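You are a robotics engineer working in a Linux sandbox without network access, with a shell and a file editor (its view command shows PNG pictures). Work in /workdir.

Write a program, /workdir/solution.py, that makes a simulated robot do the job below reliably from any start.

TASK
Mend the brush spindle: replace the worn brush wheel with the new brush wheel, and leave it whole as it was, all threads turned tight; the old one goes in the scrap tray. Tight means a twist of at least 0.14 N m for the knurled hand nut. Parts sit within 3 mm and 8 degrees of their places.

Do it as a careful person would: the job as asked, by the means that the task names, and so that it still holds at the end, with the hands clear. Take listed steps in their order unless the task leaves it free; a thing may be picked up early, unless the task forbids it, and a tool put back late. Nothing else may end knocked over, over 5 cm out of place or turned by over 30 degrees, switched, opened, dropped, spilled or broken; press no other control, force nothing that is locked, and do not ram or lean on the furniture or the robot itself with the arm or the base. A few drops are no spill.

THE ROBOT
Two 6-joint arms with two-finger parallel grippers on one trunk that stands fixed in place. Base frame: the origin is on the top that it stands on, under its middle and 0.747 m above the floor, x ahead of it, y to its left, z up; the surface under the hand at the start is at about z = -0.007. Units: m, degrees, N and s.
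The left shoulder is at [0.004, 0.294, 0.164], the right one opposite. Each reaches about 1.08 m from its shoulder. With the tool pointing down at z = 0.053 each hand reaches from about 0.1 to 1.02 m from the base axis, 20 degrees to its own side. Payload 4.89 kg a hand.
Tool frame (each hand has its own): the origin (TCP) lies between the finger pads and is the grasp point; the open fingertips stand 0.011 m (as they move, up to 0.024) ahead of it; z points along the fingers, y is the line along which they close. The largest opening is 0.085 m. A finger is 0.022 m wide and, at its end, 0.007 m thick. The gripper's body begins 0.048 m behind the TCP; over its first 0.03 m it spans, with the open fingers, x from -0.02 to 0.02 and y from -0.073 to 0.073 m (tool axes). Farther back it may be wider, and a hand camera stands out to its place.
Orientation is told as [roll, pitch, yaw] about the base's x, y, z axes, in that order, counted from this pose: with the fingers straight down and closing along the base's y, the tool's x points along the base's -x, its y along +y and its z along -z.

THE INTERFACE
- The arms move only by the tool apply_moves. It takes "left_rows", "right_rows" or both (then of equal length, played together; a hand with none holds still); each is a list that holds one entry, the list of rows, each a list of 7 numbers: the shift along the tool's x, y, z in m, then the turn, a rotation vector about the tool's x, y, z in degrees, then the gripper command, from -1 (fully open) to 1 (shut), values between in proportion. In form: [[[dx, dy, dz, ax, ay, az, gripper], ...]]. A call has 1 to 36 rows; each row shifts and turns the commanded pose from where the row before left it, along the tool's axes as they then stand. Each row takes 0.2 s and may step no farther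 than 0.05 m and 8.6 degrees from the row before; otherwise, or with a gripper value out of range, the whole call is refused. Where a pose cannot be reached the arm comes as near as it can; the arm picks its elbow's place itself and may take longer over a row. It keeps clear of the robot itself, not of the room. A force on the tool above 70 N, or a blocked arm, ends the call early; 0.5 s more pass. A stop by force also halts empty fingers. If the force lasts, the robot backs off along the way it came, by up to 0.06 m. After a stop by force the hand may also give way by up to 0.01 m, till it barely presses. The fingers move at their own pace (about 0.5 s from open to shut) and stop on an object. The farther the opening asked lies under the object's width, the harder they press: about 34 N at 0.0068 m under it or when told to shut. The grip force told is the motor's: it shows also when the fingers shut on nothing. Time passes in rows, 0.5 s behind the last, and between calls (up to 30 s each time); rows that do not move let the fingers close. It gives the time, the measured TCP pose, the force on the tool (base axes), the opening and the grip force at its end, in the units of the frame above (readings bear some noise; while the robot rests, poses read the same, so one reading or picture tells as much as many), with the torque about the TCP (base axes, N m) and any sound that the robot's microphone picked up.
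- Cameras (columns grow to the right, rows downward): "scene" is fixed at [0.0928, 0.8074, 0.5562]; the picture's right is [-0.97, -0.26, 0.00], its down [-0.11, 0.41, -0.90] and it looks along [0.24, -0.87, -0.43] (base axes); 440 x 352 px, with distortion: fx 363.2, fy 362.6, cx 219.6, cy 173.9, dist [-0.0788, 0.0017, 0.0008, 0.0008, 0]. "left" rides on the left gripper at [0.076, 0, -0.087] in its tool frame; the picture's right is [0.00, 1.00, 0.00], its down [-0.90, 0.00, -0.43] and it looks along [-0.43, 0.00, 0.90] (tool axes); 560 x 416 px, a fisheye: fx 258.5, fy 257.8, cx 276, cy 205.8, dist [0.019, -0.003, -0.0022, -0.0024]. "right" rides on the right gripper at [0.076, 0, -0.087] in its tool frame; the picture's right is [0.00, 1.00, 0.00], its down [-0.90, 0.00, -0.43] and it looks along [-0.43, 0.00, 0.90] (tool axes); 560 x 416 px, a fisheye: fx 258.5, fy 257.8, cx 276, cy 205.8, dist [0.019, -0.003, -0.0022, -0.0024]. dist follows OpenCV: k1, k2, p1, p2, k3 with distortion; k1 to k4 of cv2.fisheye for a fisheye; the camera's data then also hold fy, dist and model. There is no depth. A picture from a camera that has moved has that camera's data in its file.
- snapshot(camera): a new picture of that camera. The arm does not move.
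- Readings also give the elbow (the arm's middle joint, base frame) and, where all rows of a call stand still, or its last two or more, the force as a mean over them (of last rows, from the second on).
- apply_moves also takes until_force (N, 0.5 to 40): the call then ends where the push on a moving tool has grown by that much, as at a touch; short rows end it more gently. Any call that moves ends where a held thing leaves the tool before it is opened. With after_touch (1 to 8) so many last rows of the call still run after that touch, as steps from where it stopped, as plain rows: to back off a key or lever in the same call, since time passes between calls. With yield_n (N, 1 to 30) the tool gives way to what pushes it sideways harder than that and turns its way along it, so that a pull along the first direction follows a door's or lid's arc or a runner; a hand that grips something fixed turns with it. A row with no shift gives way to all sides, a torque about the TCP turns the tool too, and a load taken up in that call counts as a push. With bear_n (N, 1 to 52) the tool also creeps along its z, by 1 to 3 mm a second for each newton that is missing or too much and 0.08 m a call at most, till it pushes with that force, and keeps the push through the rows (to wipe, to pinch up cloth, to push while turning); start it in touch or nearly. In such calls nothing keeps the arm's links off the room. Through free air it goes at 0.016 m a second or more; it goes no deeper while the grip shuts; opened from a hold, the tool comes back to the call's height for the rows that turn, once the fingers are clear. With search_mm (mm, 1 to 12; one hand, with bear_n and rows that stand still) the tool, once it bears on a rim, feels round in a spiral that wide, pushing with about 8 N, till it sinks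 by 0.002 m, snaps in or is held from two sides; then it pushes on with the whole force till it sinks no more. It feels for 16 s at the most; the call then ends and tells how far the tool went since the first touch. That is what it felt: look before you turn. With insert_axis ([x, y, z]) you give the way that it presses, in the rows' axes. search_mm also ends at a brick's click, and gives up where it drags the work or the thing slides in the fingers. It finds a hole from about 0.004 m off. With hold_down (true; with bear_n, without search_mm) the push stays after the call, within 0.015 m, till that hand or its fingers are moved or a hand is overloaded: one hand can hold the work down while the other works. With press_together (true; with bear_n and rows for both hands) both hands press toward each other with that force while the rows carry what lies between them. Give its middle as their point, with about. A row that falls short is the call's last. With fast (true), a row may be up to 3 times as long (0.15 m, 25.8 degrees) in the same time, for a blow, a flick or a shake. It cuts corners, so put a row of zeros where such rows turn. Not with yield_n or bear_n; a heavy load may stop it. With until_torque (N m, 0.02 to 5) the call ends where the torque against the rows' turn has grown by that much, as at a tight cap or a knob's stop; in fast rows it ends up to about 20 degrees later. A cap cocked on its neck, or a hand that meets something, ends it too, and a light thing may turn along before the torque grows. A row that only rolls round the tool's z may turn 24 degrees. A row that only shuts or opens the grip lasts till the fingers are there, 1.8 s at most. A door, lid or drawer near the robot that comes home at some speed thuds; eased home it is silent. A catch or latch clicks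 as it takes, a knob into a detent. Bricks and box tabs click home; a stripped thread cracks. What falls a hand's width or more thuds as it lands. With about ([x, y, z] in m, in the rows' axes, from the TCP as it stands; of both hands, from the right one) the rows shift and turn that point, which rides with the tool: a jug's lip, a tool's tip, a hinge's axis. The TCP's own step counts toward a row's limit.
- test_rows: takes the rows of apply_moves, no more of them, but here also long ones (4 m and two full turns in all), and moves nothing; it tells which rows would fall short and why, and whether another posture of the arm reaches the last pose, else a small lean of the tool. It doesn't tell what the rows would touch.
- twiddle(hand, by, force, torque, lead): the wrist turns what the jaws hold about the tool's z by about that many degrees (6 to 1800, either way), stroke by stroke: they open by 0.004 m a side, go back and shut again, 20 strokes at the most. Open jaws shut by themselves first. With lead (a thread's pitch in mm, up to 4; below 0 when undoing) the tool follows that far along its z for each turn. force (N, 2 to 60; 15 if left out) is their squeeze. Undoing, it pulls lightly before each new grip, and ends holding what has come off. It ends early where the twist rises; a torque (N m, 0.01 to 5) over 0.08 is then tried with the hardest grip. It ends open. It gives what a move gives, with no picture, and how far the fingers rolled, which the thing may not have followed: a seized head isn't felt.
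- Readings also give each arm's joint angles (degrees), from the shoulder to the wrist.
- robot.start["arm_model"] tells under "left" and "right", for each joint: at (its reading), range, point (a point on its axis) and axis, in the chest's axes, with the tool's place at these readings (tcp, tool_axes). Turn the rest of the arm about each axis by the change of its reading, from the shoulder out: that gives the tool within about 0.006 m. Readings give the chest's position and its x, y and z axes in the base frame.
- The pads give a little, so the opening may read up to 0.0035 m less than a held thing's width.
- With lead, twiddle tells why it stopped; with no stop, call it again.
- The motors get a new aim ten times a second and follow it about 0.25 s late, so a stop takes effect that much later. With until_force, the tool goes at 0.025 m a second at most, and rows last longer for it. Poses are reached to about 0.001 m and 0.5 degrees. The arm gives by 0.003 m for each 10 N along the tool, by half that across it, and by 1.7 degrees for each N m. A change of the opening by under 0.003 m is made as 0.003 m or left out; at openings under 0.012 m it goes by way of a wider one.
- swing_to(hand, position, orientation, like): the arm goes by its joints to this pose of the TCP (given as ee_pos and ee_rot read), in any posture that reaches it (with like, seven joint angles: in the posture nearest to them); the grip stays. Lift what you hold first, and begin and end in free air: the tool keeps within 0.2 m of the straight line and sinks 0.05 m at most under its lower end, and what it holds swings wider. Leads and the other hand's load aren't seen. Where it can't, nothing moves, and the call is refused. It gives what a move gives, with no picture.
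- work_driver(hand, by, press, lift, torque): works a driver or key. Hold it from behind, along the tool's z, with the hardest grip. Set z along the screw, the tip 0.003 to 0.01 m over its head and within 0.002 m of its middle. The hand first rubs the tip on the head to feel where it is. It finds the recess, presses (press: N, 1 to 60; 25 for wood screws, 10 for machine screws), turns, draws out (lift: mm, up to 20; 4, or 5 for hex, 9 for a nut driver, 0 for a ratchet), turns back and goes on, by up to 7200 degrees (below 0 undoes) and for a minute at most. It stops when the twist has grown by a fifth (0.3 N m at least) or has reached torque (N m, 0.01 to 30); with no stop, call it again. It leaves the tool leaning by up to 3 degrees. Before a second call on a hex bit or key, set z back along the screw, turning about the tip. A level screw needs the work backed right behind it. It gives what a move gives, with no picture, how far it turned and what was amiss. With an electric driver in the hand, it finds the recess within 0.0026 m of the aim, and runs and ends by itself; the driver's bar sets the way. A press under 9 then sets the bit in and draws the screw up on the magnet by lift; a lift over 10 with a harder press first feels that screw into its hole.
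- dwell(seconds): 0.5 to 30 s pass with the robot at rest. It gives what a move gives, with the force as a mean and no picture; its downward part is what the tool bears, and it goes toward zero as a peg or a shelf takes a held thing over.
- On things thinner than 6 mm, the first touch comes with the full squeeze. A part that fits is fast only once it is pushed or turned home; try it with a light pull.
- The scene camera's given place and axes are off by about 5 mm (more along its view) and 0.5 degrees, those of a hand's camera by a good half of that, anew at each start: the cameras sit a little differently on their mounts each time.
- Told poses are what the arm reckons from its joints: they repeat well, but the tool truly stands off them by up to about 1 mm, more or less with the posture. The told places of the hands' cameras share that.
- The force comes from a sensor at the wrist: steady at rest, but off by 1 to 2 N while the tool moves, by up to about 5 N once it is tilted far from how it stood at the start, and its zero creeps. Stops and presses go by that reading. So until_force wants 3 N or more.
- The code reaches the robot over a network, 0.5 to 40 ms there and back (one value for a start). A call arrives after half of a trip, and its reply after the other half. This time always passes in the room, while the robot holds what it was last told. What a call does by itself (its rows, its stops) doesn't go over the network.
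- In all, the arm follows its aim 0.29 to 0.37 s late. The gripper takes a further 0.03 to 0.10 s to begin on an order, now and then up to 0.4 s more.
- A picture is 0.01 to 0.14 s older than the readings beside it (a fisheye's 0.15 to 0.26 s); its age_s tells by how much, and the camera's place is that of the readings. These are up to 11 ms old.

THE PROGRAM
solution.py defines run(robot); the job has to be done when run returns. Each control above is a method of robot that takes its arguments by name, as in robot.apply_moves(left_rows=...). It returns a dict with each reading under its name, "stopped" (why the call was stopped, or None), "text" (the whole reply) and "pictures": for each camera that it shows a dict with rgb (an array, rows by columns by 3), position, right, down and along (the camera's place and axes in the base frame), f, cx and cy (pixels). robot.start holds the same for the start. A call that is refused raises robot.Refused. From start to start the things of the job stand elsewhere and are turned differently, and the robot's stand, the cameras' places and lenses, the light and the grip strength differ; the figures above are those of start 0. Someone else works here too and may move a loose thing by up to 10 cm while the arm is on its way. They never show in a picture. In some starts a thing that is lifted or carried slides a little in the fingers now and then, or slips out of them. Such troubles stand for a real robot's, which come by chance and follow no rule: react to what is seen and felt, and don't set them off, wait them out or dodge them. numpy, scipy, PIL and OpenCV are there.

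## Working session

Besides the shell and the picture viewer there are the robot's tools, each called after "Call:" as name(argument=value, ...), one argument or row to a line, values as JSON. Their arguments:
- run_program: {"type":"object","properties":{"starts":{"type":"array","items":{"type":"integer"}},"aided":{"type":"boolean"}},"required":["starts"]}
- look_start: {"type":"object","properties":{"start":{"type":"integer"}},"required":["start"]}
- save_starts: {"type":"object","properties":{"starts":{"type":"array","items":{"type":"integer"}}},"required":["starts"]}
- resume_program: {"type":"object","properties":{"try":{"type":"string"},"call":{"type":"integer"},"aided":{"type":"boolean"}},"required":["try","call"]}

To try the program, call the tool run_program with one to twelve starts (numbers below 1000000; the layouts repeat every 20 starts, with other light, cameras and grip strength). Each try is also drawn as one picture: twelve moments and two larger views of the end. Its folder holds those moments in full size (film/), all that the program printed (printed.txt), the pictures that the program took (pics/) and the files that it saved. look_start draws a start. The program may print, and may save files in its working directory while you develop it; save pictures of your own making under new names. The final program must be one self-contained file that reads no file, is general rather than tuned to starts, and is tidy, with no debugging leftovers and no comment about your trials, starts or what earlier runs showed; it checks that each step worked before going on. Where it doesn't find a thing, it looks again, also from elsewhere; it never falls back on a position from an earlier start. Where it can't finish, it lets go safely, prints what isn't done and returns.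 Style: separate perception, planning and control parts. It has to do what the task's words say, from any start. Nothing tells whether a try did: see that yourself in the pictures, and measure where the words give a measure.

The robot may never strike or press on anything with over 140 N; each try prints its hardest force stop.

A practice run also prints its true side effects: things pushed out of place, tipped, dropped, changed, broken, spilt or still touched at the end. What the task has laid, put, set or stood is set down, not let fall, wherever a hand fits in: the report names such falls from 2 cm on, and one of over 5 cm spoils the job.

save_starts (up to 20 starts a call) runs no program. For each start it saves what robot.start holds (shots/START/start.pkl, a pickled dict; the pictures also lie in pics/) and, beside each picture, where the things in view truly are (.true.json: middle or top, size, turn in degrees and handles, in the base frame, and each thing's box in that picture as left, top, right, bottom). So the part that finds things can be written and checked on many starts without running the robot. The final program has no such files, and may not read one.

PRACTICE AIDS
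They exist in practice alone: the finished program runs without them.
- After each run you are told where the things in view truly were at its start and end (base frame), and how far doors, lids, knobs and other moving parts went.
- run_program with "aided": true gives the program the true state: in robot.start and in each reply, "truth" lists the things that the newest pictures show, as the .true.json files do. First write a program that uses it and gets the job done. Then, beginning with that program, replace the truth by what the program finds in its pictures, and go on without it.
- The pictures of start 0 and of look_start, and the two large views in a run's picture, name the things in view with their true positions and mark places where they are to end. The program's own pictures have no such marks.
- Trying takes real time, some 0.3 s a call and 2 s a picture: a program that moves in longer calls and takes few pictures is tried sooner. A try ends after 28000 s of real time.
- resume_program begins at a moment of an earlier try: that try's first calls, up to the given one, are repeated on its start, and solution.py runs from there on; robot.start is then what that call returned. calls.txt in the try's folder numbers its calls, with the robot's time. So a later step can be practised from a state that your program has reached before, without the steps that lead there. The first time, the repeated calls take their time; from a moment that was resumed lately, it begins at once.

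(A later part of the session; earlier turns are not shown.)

```bash
cd /workdir; wc -l src/*; cat src/a_head.py src/b_see.py
```

```text
  115 src/a_head.py
  402 src/b_see.py
  259 src/c_plan.py
  144 src/d_hand.py
  507 src/e_job.py
   63 src/z_dev.py
 1490 total
"""Replace the worn brush wheel on the brush spindle.

The left hand takes off the end cap, the hand nut, the flange, the buffing wheel and the
spacer and parks them on the table, lays the worn wheel in the scrap tray, and builds the
stack up again with the new wheel. The right arm only moves out of the way.

Lengths are in metres, angles in degrees, places in the base frame unless told otherwise.
The place of a part is the middle of its underside, called its foot.
"""
from contextlib import suppress
from dataclasses import astuple, dataclass, replace
from functools import partial
from itertools import combinations, islice

import cv2
import numpy as np
from scipy import ndimage
from scipy.optimize import least_squares
from scipy.spatial.distance import cdist
from scipy.spatial.transform import Rotation

# =======================================================================================
# The parts and the hand
# =======================================================================================


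@dataclass(frozen=True)
class Part:
    name: str
    radius: float          # outermost radius
    height: float
    seat: float            # height of its foot above the table when it is on the spindle
    width: float           # opening of the jaws that hold it
    tips: float            # height of the fingertips above its foot when it is held
    rims: tuple = ()       # (radius, height) of the circles that show on its upper face
    profile: tuple = ()    # (radius, height) of the circles that make its silhouette
    keyed: bool = False    # a wheel: hexagonal bore, held by its hub
    lean: float = 0.0      # of the hand, to let the pin pass the palm far down the shaft


CAP = Part("end cap", 0.0103, 0.016, 0.1677, 0.0197, 0.0012,
           profile=((0.0099, 0.0003), (0.0102, 0.0100), (0.0088, 0.0130), (0.0060, 0.0151),
                    (0.0020, 0.0160)))
NUT = Part("hand nut", 0.0175, 0.014, 0.1505, 0.0342, 0.0022,
           profile=((0.0163, 0.0005), (0.0163, 0.0135)))
FLANGE = Part("clamp flange", 0.0227, 0.009, 0.1408, 0.0448, 0.0010,
              rims=((0.0222, 0.0088), (0.0090, 0.009)))
SPACER = Part("spacer", 0.0155, 0.011, 0.1049, 0.0303, 0.0026,
              rims=((0.0146, 0.011), (0.0090, 0.011)),
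              profile=((0.0152, 0.0008), (0.0152, 0.0102), (0.0145, 0.011)))
LOWER_SPACER = replace(SPACER, name="lower spacer", seat=0.069)
BUFFING = Part("buffing wheel", 0.0455, 0.025, 0.1158, 0.0385, 0.0162,
               rims=((0.0190, 0.0246),), keyed=True)
WORN = replace(BUFFING, name="worn brush wheel", seat=0.0799, lean=30.0)
NEW = replace(WORN, name="new brush wheel")

PIN_TOP = 0.1757           # heights above the table
SHAFT_TOP = 0.144          # where the hexagonal shaft ends
THREAD_TOP = 0.1597        # foot of the nut where its thread starts
PITCH = 0.0015
HEX_RADIUS = 0.0083        # middle of a hub to the flats of its bore, at the upper face
STAND_RADIUS = 0.097
STAND_PLATE = 0.016
TRAY_SIDE = 0.14
TRAY_FLOOR = 0.004
TRAY_RIM = 0.022

FULL_OPENING = 0.085
ON_CAP = 0.0397            # TCP over the end cap's foot when the shut fingers touch its top
UP = np.array([0.0, 0.0, 1.0])
LEVEL = np.eye(3)[:2]
FINGERS_DOWN = np.diag([-1.0, 1.0, -1.0])


class Trouble(Exception):
    """A step did not work."""


def turn(vector):
    return Rotation.from_rotvec(np.asarray(vector, float), degrees=True).as_matrix()


def turn_between(first, second):
    """Rotation vector, in the first's axes, that leads from one orientation to another."""
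    return Rotation.from_matrix(first.T @ second).as_rotvec(degrees=True)


def attitude(yaw=0.0, lean=0.0, roll=0.0):
    """Tool axes as columns. A positive lean brings the camera over the fingertips."""
    return Rotation.from_euler("xyz", [roll, lean, yaw], degrees=True).as_matrix() @ FINGERS_DOWN


def wrap(angle, period=360.0):
    return (angle + period / 2) % period - period / 2


def unit(vectors):
    return vectors / np.maximum(np.linalg.norm(vectors, axis=-1, keepdims=True), 1e-12)


def at_height(place, z):
    return np.array([place[0], place[1], z], float)


def apart(first, second):
    """Level distance between two places."""
    return float(np.hypot(first[0] - second[0], first[1] - second[1]))


def fingertip_reach(opening):
    """How far the fingertips stand ahead of the TCP."""
    return float(np.interp(opening, [0.0, 0.02, 0.03, 0.04, 0.05, 0.06, 0.085],
                           [0.0237, 0.0240, 0.0233, 0.0224, 0.0207, 0.0186, 0.0106]))


# =======================================================================================
# Perception
# =======================================================================================


class View:
    """A picture of the hand's fisheye camera, with a correction for the camera's mount."""

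    def __init__(self, picture, mount=np.zeros(6)):
        self.picture = picture
        self.rgb = cv2.GaussianBlur(np.asarray(picture["rgb"], np.float32), (0, 0), 0.7)
        self.focal = np.array([picture["f"], picture.get("fy", picture["f"])])
        self.middle = np.array([picture["cx"], picture["cy"]])
        self.dist = np.asarray(picture["dist"], float)
        self.remount(mount)
        self.mat_level, self.mat_green = self._mat_colour()

    def _mat_colour(self):
        """Brightness and greenness of the table's mat, the yardstick for other colours."""
        colours = self.rgb[:int(self.middle[1]):4, ::4].reshape(-1, 3)
        red, green, blue = np.log(colours + 6.0).T
        mat = (green > red + 0.05) & (green > blue) & (colours[:, 1] > 40)
        if mat.sum() < 100:
            return 120.0, 0.2
        return np.median(colours[mat].mean(axis=1)), np.median((green - (red + blue) / 2)[mat])

    def remount(self, mount):
        """The mount's error is a shift and a rotation vector in the camera's axes."""
        told = np.column_stack([self.picture[key] for key in ("right", "down", "along")])
        self.position = np.asarray(self.picture["position"]) + told @ mount[:3]
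        self.axes = told @ turn(mount[3:])

    def _bend(self, angle):
        return angle * (1 + sum(k * angle ** (2 * i + 2) for i, k in enumerate(self.dist)))

    def project(self, points):
        local = (np.asarray(points) - self.position) @ self.axes
        off_axis = np.maximum(np.linalg.norm(local[..., :2], axis=-1, keepdims=True), 1e-9)
        angle = np.minimum(np.arctan2(off_axis, local[..., 2:]), 1.4)
        return self.middle + self.focal * local[..., :2] / off_axis * self._bend(angle)

    def ray(self, pixel):
        offset = (np.asarray(pixel) - self.middle) / self.focal
        angles = np.linspace(0, 1.4, 281)
        angle = np.interp(np.linalg.norm(offset), self._bend(angles), angles)
        return self.axes @ np.append(unit(offset) * np.sin(angle), np.cos(angle))

    def sample(self, pixels):
        flat = np.asarray(pixels, np.float32).reshape(-1, pixels.shape[-2], 2)
        colours = cv2.remap(self.rgb, flat, None, cv2.INTER_LINEAR,
                            borderMode=cv2.BORDER_REPLICATE)
        return colours.reshape(pixels.shape[:-1] + (3,))

    def shows(self, pixels):
        """Which pixels lie inside the lens's circle and clear of the open fingers."""
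        across, down = np.moveaxis((pixels - self.middle) / self.focal, -1, 0)
        between_fingers = (np.abs(across) < 0.26) & (down < 0.48)
        return ((np.hypot(across, down) < 1.03) & (pixels[..., 1] > 1)
                & ((down < 0.09) | between_fingers))

    def colours_at(self, points):
        pixels = self.project(points)
        return self.sample(pixels), self.shows(pixels)


def circle(radius, height, count):
    """Points and tangents of a circle round a part's axis."""
    angle = np.linspace(0, 2 * np.pi, count, endpoint=False)
    cos, sin = np.cos(angle), np.sin(angle)
    return (np.column_stack([radius * cos, radius * sin, np.full(count, height)]),
            np.column_stack([-sin, cos, np.zeros(count)]))


def edge_normals(view, points, tangents):
    pixels = view.project(points)
    along = unit(view.project(points + 1e-4 * tangents) - pixels)
    return pixels, np.stack([-along[..., 1], along[..., 0]], axis=-1)


def visible_edges(view, part, foot, axes, count=72):
    """Points and tangents, in the part's own axes, of the edges that the view should show."""
    edges = [circle(*rim, count) for rim in part.rims]
    if part.profile:
        rings = np.array([circle(*ring, count)[0] for ring in part.profile])
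        tangents = circle(1.0, 0.0, count)[1]
        pixels, normals = edge_normals(view, foot + rings @ axes.T, tangents @ axes.T)
        outermost = np.argmax(np.sum(pixels * normals[0], axis=-1), axis=0)
        edges.append((rings[outermost, np.arange(count)], tangents))
    return np.vstack([e[0] for e in edges]), np.vstack([e[1] for e in edges])


def edge_strength(view, pixels, normals):
    """Change of colour across the pixels, scaled so that dark parts count like bright ones."""
    outer, inner = view.sample(pixels + 0.8 * normals), view.sample(pixels - 0.8 * normals)
    level = np.sqrt(np.mean(outer + inner, axis=-1) / 2 + 15)
    return np.linalg.norm(outer - inner, axis=-1), level


def best_shift(view, pixels, normals, reach):
    """The shift in pixels that lays an outline best on the picture's edges."""
    steps = np.arange(-reach, reach + 0.5)
    shifts = np.stack(np.meshgrid(steps, steps), axis=-1).reshape(-1, 2)
    change, level = edge_strength(view, pixels + shifts[:, None], normals)
    return shifts[np.argmax(np.tanh(change / level / 3.0).mean(axis=1))]


def nearest_edges(view, pixels, normals, reach):
    """Distance along each normal to the strongest edge nearby, and a weight for it."""
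    steps = np.arange(-reach - 0.25, reach + 0.3, 0.25)
    change, level = edge_strength(view, pixels + steps[:, None, None] * normals, normals)
    inner = change[1:-1]
    peaks = np.where((inner >= change[:-2]) & (inner >= change[2:]), inner, 0.0)
    best = np.argmax(peaks * np.exp(-0.5 * (steps[1:-1, None] / reach) ** 2), axis=0)
    columns = np.arange(len(pixels))
    contrast = peaks[best, columns] / level[best + 1, columns]
    return steps[best + 1], np.clip(contrast - 0.4, 0.0, 1.0)


@dataclass
class Sighting:
    foot: np.ndarray
    axes: np.ndarray
    support: float         # share of the outline that lies on edges of the picture


def fit_part(view, part, foot, shifts, reach, axes=np.eye(3), hinge=None, keep=None):
    """Fit a part's outline to the picture, searching `reach` metres round `foot`.

    It may move along the directions `shifts` and tip about the direction `hinge`.
    `keep` picks, from the outline's offsets from the foot, those that nothing hides.
    """
    shifts = np.asarray(shifts, float)
    top = np.array([0.0, 0.0, part.height])

    def pose(state):
        tipped = axes if hinge is None else turn(hinge * state[-1]) @ axes
        return foot + state[:len(shifts)] @ shifts / 1000 + (axes - tipped) @ top, tipped

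    def outline(state):
        place, tipped = pose(state)
        points, tangents = visible_edges(view, part, place, tipped)
        if keep is not None:
            kept = keep(points @ tipped.T)
            points, tangents = points[kept], tangents[kept]
        return (points, *edge_normals(view, place + points @ tipped.T, tangents @ tipped.T))

    def misfit(state, points, targets, normals, weights):
        place, tipped = pose(state)
        gaps = np.sum((view.project(place + points @ tipped.T) - targets) * normals, axis=1)
        return np.append(gaps * weights, 0.02 * state)

    state = np.zeros(len(shifts) + (hinge is not None))
    points, pixels, normals = outline(state)
    pixel_reach = min(60, round(reach * view.focal[0] / np.linalg.norm(foot - view.position)))
    pixels = pixels + best_shift(view, pixels, normals, pixel_reach)
    state = least_squares(misfit, state, args=(points, pixels, normals, 1.0)).x
    for window in (3.0, 2.0, 1.5):
        gaps, weights = nearest_edges(view, pixels, normals, window)
        state = least_squares(misfit, state, loss="cauchy", f_scale=0.6,
                              args=(points, pixels + gaps[:, None] * normals, normals, weights)).x
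        points, pixels, normals = outline(state)
    gaps, weights = nearest_edges(view, pixels, normals, 2.5)
    return Sighting(*pose(state), float(np.mean(weights * (np.abs(gaps) <= 1.0))))


def hexagon_angle(view, part, sighting):
    """Direction of a corner of a hub's bore, 0 to 60 degrees."""
    outward = circle(1.0, 0.0, 72)[0]
    radii = np.arange(0.0065, 0.012, 0.0001)
    points = radii[:, None, None] * outward + part.height * UP
    colours = view.colours_at(sighting.foot + points @ sighting.axes.T)[0]
    face = ndimage.median_filter(colours[-10:].mean(axis=0), (13, 1), mode="wrap")
    unlike = np.linalg.norm(colours - face, axis=-1) / np.linalg.norm(face, axis=-1)
    edge = np.maximum.accumulate(ramp(unlike, 0.1, 0.22)[::-1]).sum(axis=0) * 0.0001
    ripple = np.clip(edge - ndimage.median_filter(edge, 13, mode="wrap"), -0.0007, 0.0007)
    return np.degrees(np.angle(ripple @ (outward[:, 0] + 1j * outward[:, 1]) ** 6)) / 6 % 60


def ramp(value, low, high):
    return np.clip((value - low) / (high - low), 0.0, 1.0)


def tint(view, colours, name):
    """How well colours, 0 to 1, match a named surface."""
    red, green, blue = np.moveaxis(np.log(colours + 6.0), -1, 0)
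    warm, yellow = red - green, green - blue
    greenness = (yellow - warm) / 2
    light = colours.mean(axis=-1) / view.mat_level
    mat = ramp(greenness / view.mat_green, 0.3, 0.55) * ramp(warm, 0.02, -0.04)
    grey = (1 - mat) * ramp(warm, 0.35, 0.22) * ramp(yellow, 0.45, 0.3)
    return {
        "mat": mat * ramp(light, 0.3, 0.4),
        "red": ramp(warm, 0.3, 0.55) * ramp(yellow, 0.45, 0.25),
        "rust": ramp(warm, 0.25, 0.45) * ramp(yellow, 0.1, 0.3),
        "wood": ramp(warm + yellow, 0.15, 0.3) * ramp(warm, 0.7, 0.5) * ramp(warm, -0.03, 0.03),
        "brass": ramp(yellow, 0.3, 0.55) * ramp(warm, 0.65, 0.5) * ramp(warm, -0.08, 0.0),
        "pale": grey * ramp(light, 0.45, 0.7),
        "dark": (1 - mat * ramp(light, 0.2, 0.35)) * ramp(warm, 0.35, 0.22) * ramp(light, 0.9, 0.65),
        "grey": grey,
    }[name]


# Rings by which a part is known from above: inner and outer radius, height above its foot,
# surface, and whether that surface is wanted (1) or counts against it (below 0).
LOOKS = {
    CAP: ((0.0, 0.009, 0.010, "red", 1), (0.014, 0.020, 0.010, "red", -1)),
    NUT: ((0.007, 0.016, 0.012, "dark", 1), (0.022, 0.028, 0.008, "dark", -0.9)),
    FLANGE: ((0.011, 0.021, 0.009, "pale", 1), (0.026, 0.032, 0.007, "pale", -1)),
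    SPACER: ((0.009, 0.015, 0.011, "brass", 1), (0.020, 0.026, 0.008, "brass", -1)),
    BUFFING: ((0.024, 0.043, 0.015, "pale", 1), (0.011, 0.018, 0.025, "wood", 1),
              (0.051, 0.058, 0.010, "pale", -0.7)),
    WORN: ((0.024, 0.043, 0.015, "grey", 1), (0.011, 0.018, 0.025, "wood", 1),
           (0.024, 0.043, 0.015, "pale", -0.8)),
    NEW: ((0.024, 0.043, 0.015, "rust", 1), (0.011, 0.018, 0.025, "wood", 1),
          (0.051, 0.058, 0.010, "rust", -0.5)),
}
LOOKS[LOWER_SPACER] = LOOKS[SPACER]
WORK_LOW, WORK_HIGH = np.array([-0.05, -0.5]), np.array([0.85, 0.75])


class Grid:
    """Square cells on a level plane."""

    def __init__(self, low, high, step):
        self.step = step
        axes = [np.arange(a, b, step) for a, b in zip(low, high)]
        self.xy = np.stack(np.meshgrid(*axes, indexing="ij"), axis=-1)

    @classmethod
    def around(cls, place, reach, step):
        return cls(place[:2] - reach, place[:2] + reach, step)

    def distance(self, place):
        return np.linalg.norm(self.xy - place[:2], axis=-1)

    def tint(self, view, z, name):
        """The match of each cell with a surface, and which cells the view shows."""
        colours, shown = view.colours_at(np.dstack([self.xy, np.full(self.xy.shape[:2], z)]))
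        return (tint(view, colours, name) * shown).astype(np.float32), shown

    def mean_under(self, values, reach, shape):
        """Mean of the values under a shape, given by a test of x and y, laid on each cell."""
        cells = int(reach / self.step) + 1
        kernel = shape(*np.mgrid[-cells:cells + 1, -cells:cells + 1] * self.step)
        return cv2.filter2D(values, -1, kernel / kernel.sum(), borderType=cv2.BORDER_CONSTANT)

    def peaks(self, score, least, count):
        tops = (score == ndimage.maximum_filter(score, int(0.03 / self.step))) & (score > least)
        found = []
        for index in np.argsort(-score[tops]):
            place = self.xy[tops][index]
            if len(found) < count and all(apart(place, other) > 0.015 for _, other in found):
                near = (self.distance(place) < 0.012) & (score > 0.9 * score[tops][index])
                found.append((float(score[tops][index]), self.xy[near].mean(axis=0)))
        return found


def spot_part(view, part, z, grid, count=1):
    """Likely places of a part with its foot at height z, as (score, foot), best first."""
    score = 1.0
    for inner, outer, height, name, wanted in LOOKS[part]:
        share = grid.mean_under(grid.tint(view, z + height, name)[0], outer,
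                                lambda x, y: (np.hypot(x, y) >= inner) & (np.hypot(x, y) <= outer))
        score = score * (share if wanted > 0 else 1 + wanted * share)
    return [(value, at_height(place, z)) for value, place in grid.peaks(score, 0.2, count)]


def colour_match(view, part, foot):
    """How well, 0 to 1, the view shows a part's own colours at a place."""
    match = 1.0
    for inner, outer, height, name, wanted in LOOKS[part]:
        if wanted > 0:
            rings = np.array([circle(r, height, 36)[0] for r in np.linspace(inner, outer, 5)])
            colours, shown = view.colours_at(foot + rings)
            match *= np.mean(tint(view, colours, name) * shown)
    return match


def locate_part(view, part, place, heights, reach=0.12, shifts=LEVEL):
    """An upright part near a place, with its foot at one of the heights, or None.

    It is known by its colours and by its outline.
    """
    grid = Grid.around(place, reach + part.radius + 0.015, 0.001)
    starts = [at_height(place, z) for z in heights]
    starts += [foot for z in heights for _, foot in spot_part(view, part, z, grid, 3)
               if apart(foot, place) < reach]
    fits = [fit_part(view, part, foot, shifts, 0.004) for foot in starts]
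    return max((seen for seen in fits
                if seen.support > 0.52 and colour_match(view, part, seen.foot) > 0.25),
               key=lambda seen: seen.support - 0.1 * (apart(seen.foot, place) > 0.002),
               default=None)


def sight_held_part(view, part, foot, yaw):
    """A part between the fingers, which hide its sides and leave it free only along their width."""
    along, across, _ = turn(yaw * UP).T
    return fit_part(view, part, foot, [along], 0.004,
                    keep=lambda offsets: np.abs(offsets @ across) < 0.4 * part.width)


def likely_places(views, part, table):
    """Places on the table where the views agree that a part lies, best first."""
    grid = Grid(WORK_LOW, WORK_HIGH, 0.0025)
    spots = [spot for view in views for spot in spot_part(view, part, table, grid, 5)]
    votes = []
    for _, foot in spots:
        scores, feet = zip(*(spot for spot in spots if apart(foot, spot[1]) < 0.012))
        votes.append((sum(scores), np.median(feet, axis=0)))
    places = []
    for vote, foot in sorted(votes, key=lambda v: -v[0]):
        if vote > 0.6 and all(apart(foot, other) > 0.025 for other in places):
            places.append(foot)
    return places


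def find_spindle(views):
    """Foot of the end cap: the red knob on a pale wheel on which the sight lines agree."""
    rough = CAP.seat
    grid = Grid(WORK_LOW, WORK_HIGH, 0.002)
    lines = [(view, unit(foot + 0.01 * UP - view.position))
             for view in views for _, foot in spot_part(view, CAP, rough, grid, 4)]
    wheel = circle(0.036, BUFFING.seat + 0.015 - CAP.seat - 0.01, 24)[0]
    best, found = 0.9, None
    for pair in combinations(lines, 2):
        if np.linalg.norm(np.cross(pair[0][1], pair[1][1])) < 0.1:
            continue
        across = [np.eye(3) - np.outer(ray, ray) for _, ray in pair]
        point = np.linalg.solve(sum(across), sum(a @ v.position for a, (v, _) in zip(across, pair)))
        if abs(point[2] - 0.01 - rough) > 0.04:
            continue
        score = sum(tint(view, view.colours_at(point + wheel)[0], "pale").mean()
                    for view, ray in lines
                    if np.linalg.norm(np.cross(ray, point - view.position)) < 0.006)
        if score > best:
            best, found = score, point - 0.01 * UP
    return found


def find_tray(views, table):
    """Middle of the scrap tray's floor and the direction of a side, or None."""
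    grid = Grid(WORK_LOW, WORK_HIGH, 0.003)
    orange = np.max([grid.tint(view, table + 0.015, "rust")[0] for view in views], axis=0)
    half = TRAY_SIDE / 2
    best, found = 0.4, None
    for yaw in range(0, 90, 5):
        cos, sin = np.cos(np.radians(yaw)), np.sin(np.radians(yaw))

        def frame(middle, width):
            return grid.mean_under(orange, 0.125, lambda x, y: np.abs(np.maximum(
                np.abs(x * cos + y * sin), np.abs(y * cos - x * sin)) - middle) < width / 2)

        for score, place in grid.peaks(frame(half - 0.009, 0.018) - frame(half + 0.008, 0.014),
                                       best, 1):
            best, found = score, (at_height(place, table + TRAY_FLOOR), yaw)
    return found


def bare_table(views, table):
    """A grid, and the cells of it in which some view shows the table's mat."""
    grid = Grid(WORK_LOW, WORK_HIGH, 0.005)
    bare = np.max([grid.tint(view, table, "mat")[0] for view in views], axis=0) > 0.5
    labels, _ = ndimage.label(ndimage.binary_opening(ndimage.median_filter(bare, 3)))
    sizes = np.bincount(labels.ravel(), minlength=2)
    return grid, labels == 1 + np.argmax(sizes[1:])


def calibrate(views, foot, height_known=False):
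    """The error of the camera's mount and the end cap's foot, from views all round it."""
    freedom = np.array([0.001, 0.001, 0.0 if height_known else 0.001])
    spread = np.array([0.005] * 3 + [0.6] * 3)
    mount = np.zeros(6)
    middle = 0.008 * UP
    for by_outline in (False, True):
        sights = []
        for view in views:
            view.remount(mount)
            if by_outline:
                across = np.linalg.svd((foot - view.position)[None])[2][1:]
                seen = locate_part(view, CAP, foot, [foot[2]], 0.008, across)
                places = [seen.foot] if seen else []
            else:
                places = [p for _, p in spot_part(view, CAP, foot[2], Grid.around(foot, 0.06, 0.001))]
            sights += [(view, view.project(place + middle)) for place in places]
        if len(sights) < 5:
            raise Trouble("the end cap was not seen from enough sides")

        def misses(state):
            rows = [0.3 * state[:6]]
            for view, pixel in sights:
                view.remount(state[:6] * spread)
                aim = foot + middle + state[6:] * freedom - view.position
                rows.append(np.cross(view.ray(pixel), aim) / 0.0003)
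            return np.concatenate(rows)

        result = least_squares(misses, np.zeros(9), loss="soft_l1")
        mount, foot = result.x[:6] * spread, foot + result.x[6:] * freedom
    if np.median(np.linalg.norm(result.fun[6:].reshape(-1, 3), axis=1)) > 2.0:
        raise Trouble("the views of the end cap do not agree")
    return mount, foot
```

```bash
cd /workdir; cat src/c_plan.py src/d_hand.py
```

```text
# =======================================================================================
# Planning
# =======================================================================================

SHOULDER = np.array([0.06, 0.42, 0.164])       # on the left arm's first axis
WRIST_OFFSET = 0.134
ROLL_LIMIT = 165.0
RIGHT_PARK = np.array([0.30, -0.22, 0.66])
# The robot's own fixed parts as columns: x, y, radius and top.
BODY = ((0.06, 0.42, 0.075, 0.25), (0.02, 0.0, 0.08, 1.2),
        (0.06, -0.42, 0.075, 0.25), (0.025, -0.285, 0.075, 0.7))
ROOMY = 0.03               # more clearance than this is of no further use


@dataclass(frozen=True)
class Pose:
    tcp: np.ndarray
    yaw: float = 0.0
    lean: float = 0.0

    @property
    def axes(self):
        return attitude(self.yaw, self.lean)

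    def shifted(self, shift):
        return replace(self, tcp=self.tcp + shift)

    def at(self, z):
        return replace(self, tcp=at_height(self.tcp, z))

    def toward(self, other, share):
        return Pose(*(a + share * (b - a) for a, b in zip(astuple(self), astuple(other))))

    def wrist(self):
        """The wrist's three joints, the last one's angle, and their room from the upper arm."""
        axes = self.axes
        centre = self.tcp - 0.242 * axes[:, 2]
        out = centre - SHOULDER
        heading = (np.arctan2(out[1], out[0])
                   + np.arcsin(min(1.0, WRIST_OFFSET / apart(centre, SHOULDER))))
        ahead = np.array([np.cos(heading), np.sin(heading), 0.0])
        side = np.cross(UP, ahead)
        link = unit(np.cross(axes[:, 2], side))
        middle = centre - 0.1 * link
        roll = np.degrees(np.arctan2(-link @ axes[:, 1], -link @ axes[:, 0]))
        room = min((point - SHOULDER) @ ahead for point in (middle, self.tcp)) - 0.125
        reach_left = 0.80 - np.linalg.norm(middle + 0.127 * side - SHOULDER)
        return np.array([centre, middle, middle + 0.127 * side]), roll, min(room, reach_left)

    def unwound(self):
        """The same pose with the yaw that keeps the last joint inside its range."""
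        joints, roll, _ = self.wrist()
        side = joints[2] - joints[1]
        natural = roll + np.degrees(np.arctan2(-side[0], side[1]))
        return replace(self, yaw=natural + wrap(self.yaw - natural))

    def rolled_to(self, roll):
        """The upright pose at this place in which the last joint stands at the given angle."""
        upright = Pose(self.tcp).unwound()
        return replace(upright, yaw=upright.yaw + roll - upright.wrist()[1])

    def balls(self, opening):
        """The hand and wrist as balls: x, y, z and radius."""
        half = opening / 2
        hand = np.array([(0, side * y, z, radius) for side in (-1, 1) for y, z, radius in
                         ((half + 0.004, 0.011, 0.012), (half + 0.011, -0.018, 0.018),
                          (0.046, -0.058, 0.028))]
                        + [(0, 0, -0.09, 0.04), (0, 0, -0.16, 0.045), (0.076, 0, -0.1, 0.028)])
        hand[:, :3] = self.tcp + hand[:, :3] @ self.axes.T
        return np.vstack([hand, np.column_stack([self.wrist()[0], np.full(3, 0.058)])])


@dataclass(frozen=True)
class Hold:
    """How a part sits between the fingers."""
    part: Part
    foot: np.ndarray       # in the tool's frame
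    lean: float            # lean of the hand at which the part is upright
    corner: float = 0.0    # direction of a corner of its bore, counted from the hand's yaw

    @classmethod
    def planned(cls, part):
        lean = part.lean
        sin, cos = np.sin(np.radians(lean)), np.cos(np.radians(lean))
        tcp = np.array([0.0102 * sin, 0.0,
                        part.tips + fingertip_reach(part.width) * cos + 0.011 * abs(sin)])
        return cls(part, -attitude(0.0, lean).T @ tcp, lean)

    def pose(self, foot, yaw):
        """The hand's pose with the part upright at `foot`."""
        return Pose(foot - attitude(yaw, self.lean) @ self.foot, yaw, self.lean)

    def foot_at(self, pose):
        return pose.tcp + pose.axes @ self.foot


class Bench:
    """What stands where, and the poses and ways that this leaves free."""

    def __init__(self, spindle):
        self.spindle = spindle                 # where its axis meets the table
        self.stack = {part: part.seat          # heights of the parts that are on it
                      for part in (LOWER_SPACER, WORN, SPACER, BUFFING, FLANGE, NUT, CAP)}
        self.loose = {}                        # feet of the parts that lie about
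        self.tray = None
        self.clutter = np.empty((0, 4))
        self.bare = np.empty((0, 2))

    @property
    def table(self):
        return self.spindle[2]

    def seat(self, part):
        return self.spindle + part.seat * UP

    def above_pin(self, part):
        """Where a part is clear of the pin; a wheel even with a spacer clinging under it."""
        return self.spindle + (PIN_TOP + 0.013 + SPACER.height * part.keyed) * UP

    def forget(self, part):
        self.stack.pop(part, None)
        self.loose.pop(part, None)

    def put(self, part, foot):
        self.forget(part)
        if apart(foot, self.spindle) < 0.01:
            self.stack[part] = foot[2] - self.table
        else:
            self.loose[part] = foot

    def in_tray(self, place, margin=0.0):
        middle, yaw = self.tray
        return np.abs((place - middle) @ turn(yaw * UP)[:, :2]).max() < TRAY_SIDE / 2 - margin

    def levels(self, part, place):
        """The heights at which a part may lie near a place."""
        heights = [TRAY_FLOOR if self.in_tray(place) else 0.0]
        if apart(place, self.spindle) < STAND_RADIUS:
            heights.append(STAND_PLATE)
        if part.keyed:
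            heights.append(heights[0] + SPACER.height)
        return self.table + np.array(heights)

    def spindle_levels(self, part):
        """The heights at which a part may rest on the spindle."""
        if part is NUT:
            heights = [self.stack.get(part, part.seat), THREAD_TOP]
        else:
            heights = [part.seat] + [SHAFT_TOP] * (part.seat < SHAFT_TOP - 0.01)
        return self.table + np.array(heights)

    def stands_on_spacer(self, wheel):
        return wheel in self.loose and abs(self.loose[wheel][2] - self.table - SPACER.height) < 0.002

    def avoid(self, place, radius):
        self.clutter = np.vstack([self.clutter, (*place[:2], radius, self.table + 0.03)])

    def map_clutter(self, grid, bare):
        """Whatever hides the mat and is no part of the job is taken to be steep and tall."""
        for x, y, radius, _ in self.things():
            bare = bare | (grid.distance(np.array([x, y])) < radius + 0.012)
        depth = ndimage.distance_transform_edt(~bare) * grid.step
        cells = np.dstack([grid.xy, np.full(depth.shape, 0.005),
                           self.table + np.minimum(0.27, 3.5 * depth)])[::3, ::3]
        self.clutter = cells[~bare[::3, ::3]]
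        self.bare = grid.xy[::4, ::4][bare[::4, ::4]]

    def things(self, ignored=()):
        """The things of the job as columns. "spindle", "tray" and parts can be ignored."""
        columns = [(*foot[:2], part.radius, foot[2] + part.height)
                   for part, foot in self.loose.items() if part not in ignored]
        if "spindle" not in ignored:
            tiers = [(STAND_RADIUS, STAND_PLATE), (WORN.radius, WORN.seat), (0.01, PIN_TOP)]
            tiers += [(part.radius, foot + part.height) for part, foot in self.stack.items()]
            columns += [(*self.spindle[:2], radius, self.table + top) for radius, top in tiers]
        if self.tray is not None and "tray" not in ignored:
            middle, yaw = self.tray
            offsets = [(x, y, 0.0) for x in (-0.05, 0.0, 0.05) for y in (-0.05, 0.0, 0.05)]
            columns += [(*(middle + turn(yaw * UP) @ offset)[:2], 0.028, self.table + TRAY_RIM)
                        for offset in offsets]
        return np.reshape(columns, (-1, 4))

    def clearance(self, pose, opening, hold=None, ignored=()):
        """Least distance of the hand, and of what it holds, from anything else."""
        balls = pose.balls(opening)
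        if hold is not None:
            rim = hold.foot_at(pose) + circle(hold.part.radius - 0.008,
                                              0.008 - SPACER.height * hold.part.keyed, 8)[0]
            balls = np.vstack([balls, np.column_stack([rim, np.full(8, 0.008)])])
        columns = np.vstack([BODY, self.clutter, self.things(ignored)])
        beside = cdist(balls[:, :2], columns[:, :2]) - columns[:, 2]
        above = balls[:, 2:3] - columns[:, 3]
        gaps = np.hypot(np.maximum(beside, 0), np.maximum(above, 0)) - balls[:, 3:]
        sunk = np.minimum(gaps.min(axis=1), 0.0).sum()
        return min(gaps.min() + sunk, pose.wrist()[2], ROOMY)

    def grips(self, hold, foot, liked=0.0, yaws=range(-180, 180, 15), ignored=(), least=-0.01):
        """Poses that have a held part upright at `foot`: the roomiest first, then by yaw."""
        poses = [hold.pose(foot, yaw).unwound() for yaw in yaws]
        rated = [(self.clearance(pose, hold.part.width + 0.02, None, (hold.part, *ignored)), pose)
                 for pose in poses if abs(pose.wrist()[1]) < ROLL_LIMIT - 15]
        rated.sort(key=lambda r: 4e-5 * abs(wrap(r[1].yaw - liked)) - r[0])
        return [pose for clearance, pose in rated if clearance > least]

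    def parking_places(self, hold, liked):
        """Poses for setting a part down with room all round, nearest to the spindle first."""
        columns = np.vstack([BODY, self.clutter, self.things()])
        room = (cdist(self.bare, columns[:, :2]) - columns[:, 2]).min(axis=1) - hold.part.radius
        way = np.linalg.norm(self.bare - self.spindle[:2], axis=1)
        out = np.linalg.norm(self.bare - SHOULDER[:2], axis=1)
        fit = (room > 0.045) & (way > 0.15) & (out > 0.32) & (out < 0.72)
        for place in self.bare[fit][np.argsort(way[fit])]:
            yield from self.grips(hold, at_height(place, self.table), liked,
                                  liked + np.arange(0, 360, 45), least=0.025)[:1]

    def route(self, start, goal, opening, hold=None):
        """Poses that lead up, across and down to the goal, as low as is clear of everything."""
        lowest = min(max(start.tcp[2], goal.tcp[2]), self.table + 0.27)
        middle = start.toward(goal, 0.5)
        away = unit(at_height(middle.tcp - SHOULDER, 0.0))
        wide = middle.shifted(away * max(0.0, 0.4 - apart(middle.tcp, SHOULDER)))
        detours = ([], [wide], [replace(start, tcp=wide.tcp), replace(goal, tcp=wide.tcp)])
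        best, chosen = -np.inf, None
        for rise in np.arange(0.0, self.table + 0.37 - lowest, 0.03):
            for detour in detours:
                stops = [pose.at(lowest + rise) for pose in (start, *detour, goal)]
                ends = min(stops[0].wrist()[2], stops[-1].wrist()[2], 0.012) - 0.001
                clearance = min(self.clearance(a.toward(b, share), opening, hold)
                                for a, b in zip(stops, stops[1:])
                                for share in np.linspace(0, 1, 3 + int(apart(a.tcp, b.tcp) / 0.025
                                                                       + abs(a.yaw - b.yaw) / 25)))
                if clearance >= ends:
                    return stops + [goal]
                if clearance > best + 0.002:
                    best, chosen = clearance, stops
        return chosen + [goal]


def chart_bench(views, cap):
    """The bench as the views show it, or None if the tray or the new wheel is not in them."""
    bench = Bench(cap - CAP.seat * UP)
    bench.tray = find_tray(views, bench.table)
    wheels = likely_places(views, NEW, bench.table)
    if bench.tray is None or not wheels:
        return None
    bench.loose[NEW] = wheels[0]
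    bench.map_clutter(*bare_table(views, bench.table))
    return bench


# Places from which the hand overlooks the table: the usual ones, then further ones.
LOOKOUTS = (((0.36, 0.36, 0.44), (0.33, 0.18, 0.44), (0.30, 0.02, 0.40)),
            ((0.48, -0.02, 0.36), (0.50, 0.20, 0.42), (0.48, 0.48, 0.42)))
# Poses round the end cap's top from which the camera's mount is measured: shift, yaw, lean.
MOUNT_VIEWS = (((0.0, 0.0, 0.11), 0, 0), ((0.0, 0.0, 0.04), -90, 0), ((0.04, 0.06, 0.04), 0, 0),
               ((0.04, -0.06, 0.04), 0, 0), ((0.01, 0.0, 0.04), 0, 30), ((0.0, 0.0, 0.04), 90, 0),
               ((0.0, 0.0, 0.04), 0, 0))


# =======================================================================================
# Control: the hand
# =======================================================================================

MOST_ROWS = 36
ROW_TURN = 8.4
ROW_ROLL = 23.9
BRISK, GENTLE, SLOW, CREEP = 0.04, 0.012, 0.005, 0.002     # lengths of a row
TOUCH, PUSH = 5.0, 12.0                                    # N


def grip_command(opening):
    return float(np.clip(1 - 2 * opening / FULL_OPENING, -1, 1))


class Hand:
    """One arm, moved by poses in the base frame."""

    def __init__(self, robot, side):
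        self.robot, self.side = robot, side
        self.reply = robot.start
        self.command = grip_command(self.opening)
        self.aim, self.aim_axes = self.tcp, self.axes      # the commanded pose
        self.mount = np.zeros(6)
        self.sounds = ""

    def read(self, name):
        return np.array(self.reply[f"{self.side}_{name}"], float)

    @property
    def opening(self):
        return float(self.read("opening"))

    @property
    def tcp(self):
        return self.read("ee_pos")

    @property
    def axes(self):
        return attitude(*self.read("ee_rot")[::-1])

    @property
    def last_joint(self):
        return self.read("joint angles")[-1]

    @property
    def pose(self):
        """The commanded pose, from which all rows count."""
        _, lean, yaw = Rotation.from_matrix(self.aim_axes @ FINGERS_DOWN).as_euler("xyz", True)
        natural = self.last_joint - self.read("joint angles")[0]
        return Pose(self.aim, natural + wrap(yaw - natural), lean)

    def correct_aim(self, share):
        """Draw the reckoned commanded pose toward the measured one, which scatters round it."""
        self.aim = self.aim + share * (self.tcp - self.aim)
        self.aim_axes = self.aim_axes @ turn(share * turn_between(self.aim_axes, self.axes))

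    def rows_through(self, poses, step, angle=ROW_TURN):
        """Rows that lead through the poses."""
        rows, last = [], self.pose
        tcp, axes = self.aim, self.aim_axes
        for pose in poses:
            swing = np.hypot(pose.yaw - last.yaw, pose.lean - last.lean)
            way = np.linalg.norm(pose.tcp - last.tcp)
            if way < 1e-4 and swing < 0.05 and pose is not poses[-1]:
                continue
            count = int(max(way / step, swing / (angle - 0.3))) + 1
            for index in range(1, count + 1):
                next_pose = last.toward(pose, index / count)
                vector = turn_between(axes, next_pose.axes)
                vector *= min(1.0, angle / max(np.linalg.norm(vector), 1e-9))
                rows.append([*(axes.T @ (next_pose.tcp - tcp)), *vector])
                tcp, axes = next_pose.tcp, axes @ turn(vector)
            last = pose
        return rows

    def _argument(self, rows):
        return {f"{self.side}_rows": [[[*map(float, row), self.command] for row in rows]]}

    def play(self, rows, **limits):
        """Run the rows; True if something stopped them."""
        for first in range(0, len(rows), MOST_ROWS):
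            batch = rows[first:first + MOST_ROWS]
            self.reply = self.robot.apply_moves(**self._argument(batch), **limits)
            self.sounds += str(self.reply.get("heard") or "")
            for row in batch:
                self.aim = self.aim + self.aim_axes @ row[:3]
                self.aim_axes = self.aim_axes @ turn(row[3:])
            if self.reply["stopped"]:
                self.aim = at_height(self.aim, self.tcp[2])
            if ("yield_n" in limits or np.linalg.norm(self.tcp - self.aim) > 0.003
                    or np.linalg.norm(turn_between(self.axes, self.aim_axes)) > 2.0):
                self.correct_aim(1.0)
            if self.reply["stopped"]:
                return True
        return False

    def can_follow(self, poses):
        rows = self.rows_through(poses, step=0.2, angle=45.0)
        return "fall short" not in self.robot.test_rows(**self._argument(rows))["text"]

    def move(self, *poses, step=BRISK):
        """Go through free air."""
        if self.play(self.rows_through(poses, step)):
            raise Trouble(self.reply["stopped"])
        if np.linalg.norm(self.tcp - poses[-1].tcp) > 0.012:
            raise Trouble("the arm fell short of its goal")
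        self.correct_aim(0.2)

    def feel(self, pose, force, step=SLOW, **limits):
        """Go slowly toward a pose; True if a push of `force` was met on the way."""
        return self.play(self.rows_through([pose], step), until_force=force, **limits)

    def approach(self, pose):
        """Come down slowly on a pose; True if nothing was in the way."""
        self.feel(pose, TOUCH)
        return self.tcp[2] < pose.tcp[2] + 0.002

    def roll(self, angle, advance=0.0, **limits):
        """Turn about the tool's axis, clockwise from above if positive; True if stopped."""
        count = int(abs(angle) / ROW_ROLL) + 1
        return self.play([[0, 0, advance / count, 0, 0, angle / count]] * count, **limits)

    def open(self, opening=FULL_OPENING):
        if self.command != grip_command(opening):
            self.command = grip_command(opening)
            self.play([[0] * 6])

    def shut_on(self, part):
        self.open(0.0)
        return self.holds(part)

    def holds(self, part):
        return self.command == 1.0 and abs(self.opening - part.width) < 0.003

    def rest(self):
        self.reply = self.robot.dwell(seconds=0.5)

    def look(self):
        """A picture, taken once the arm has come to rest."""
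        self.rest()
        return View(self.robot.snapshot(camera=self.side)["pictures"][self.side], self.mount)
```

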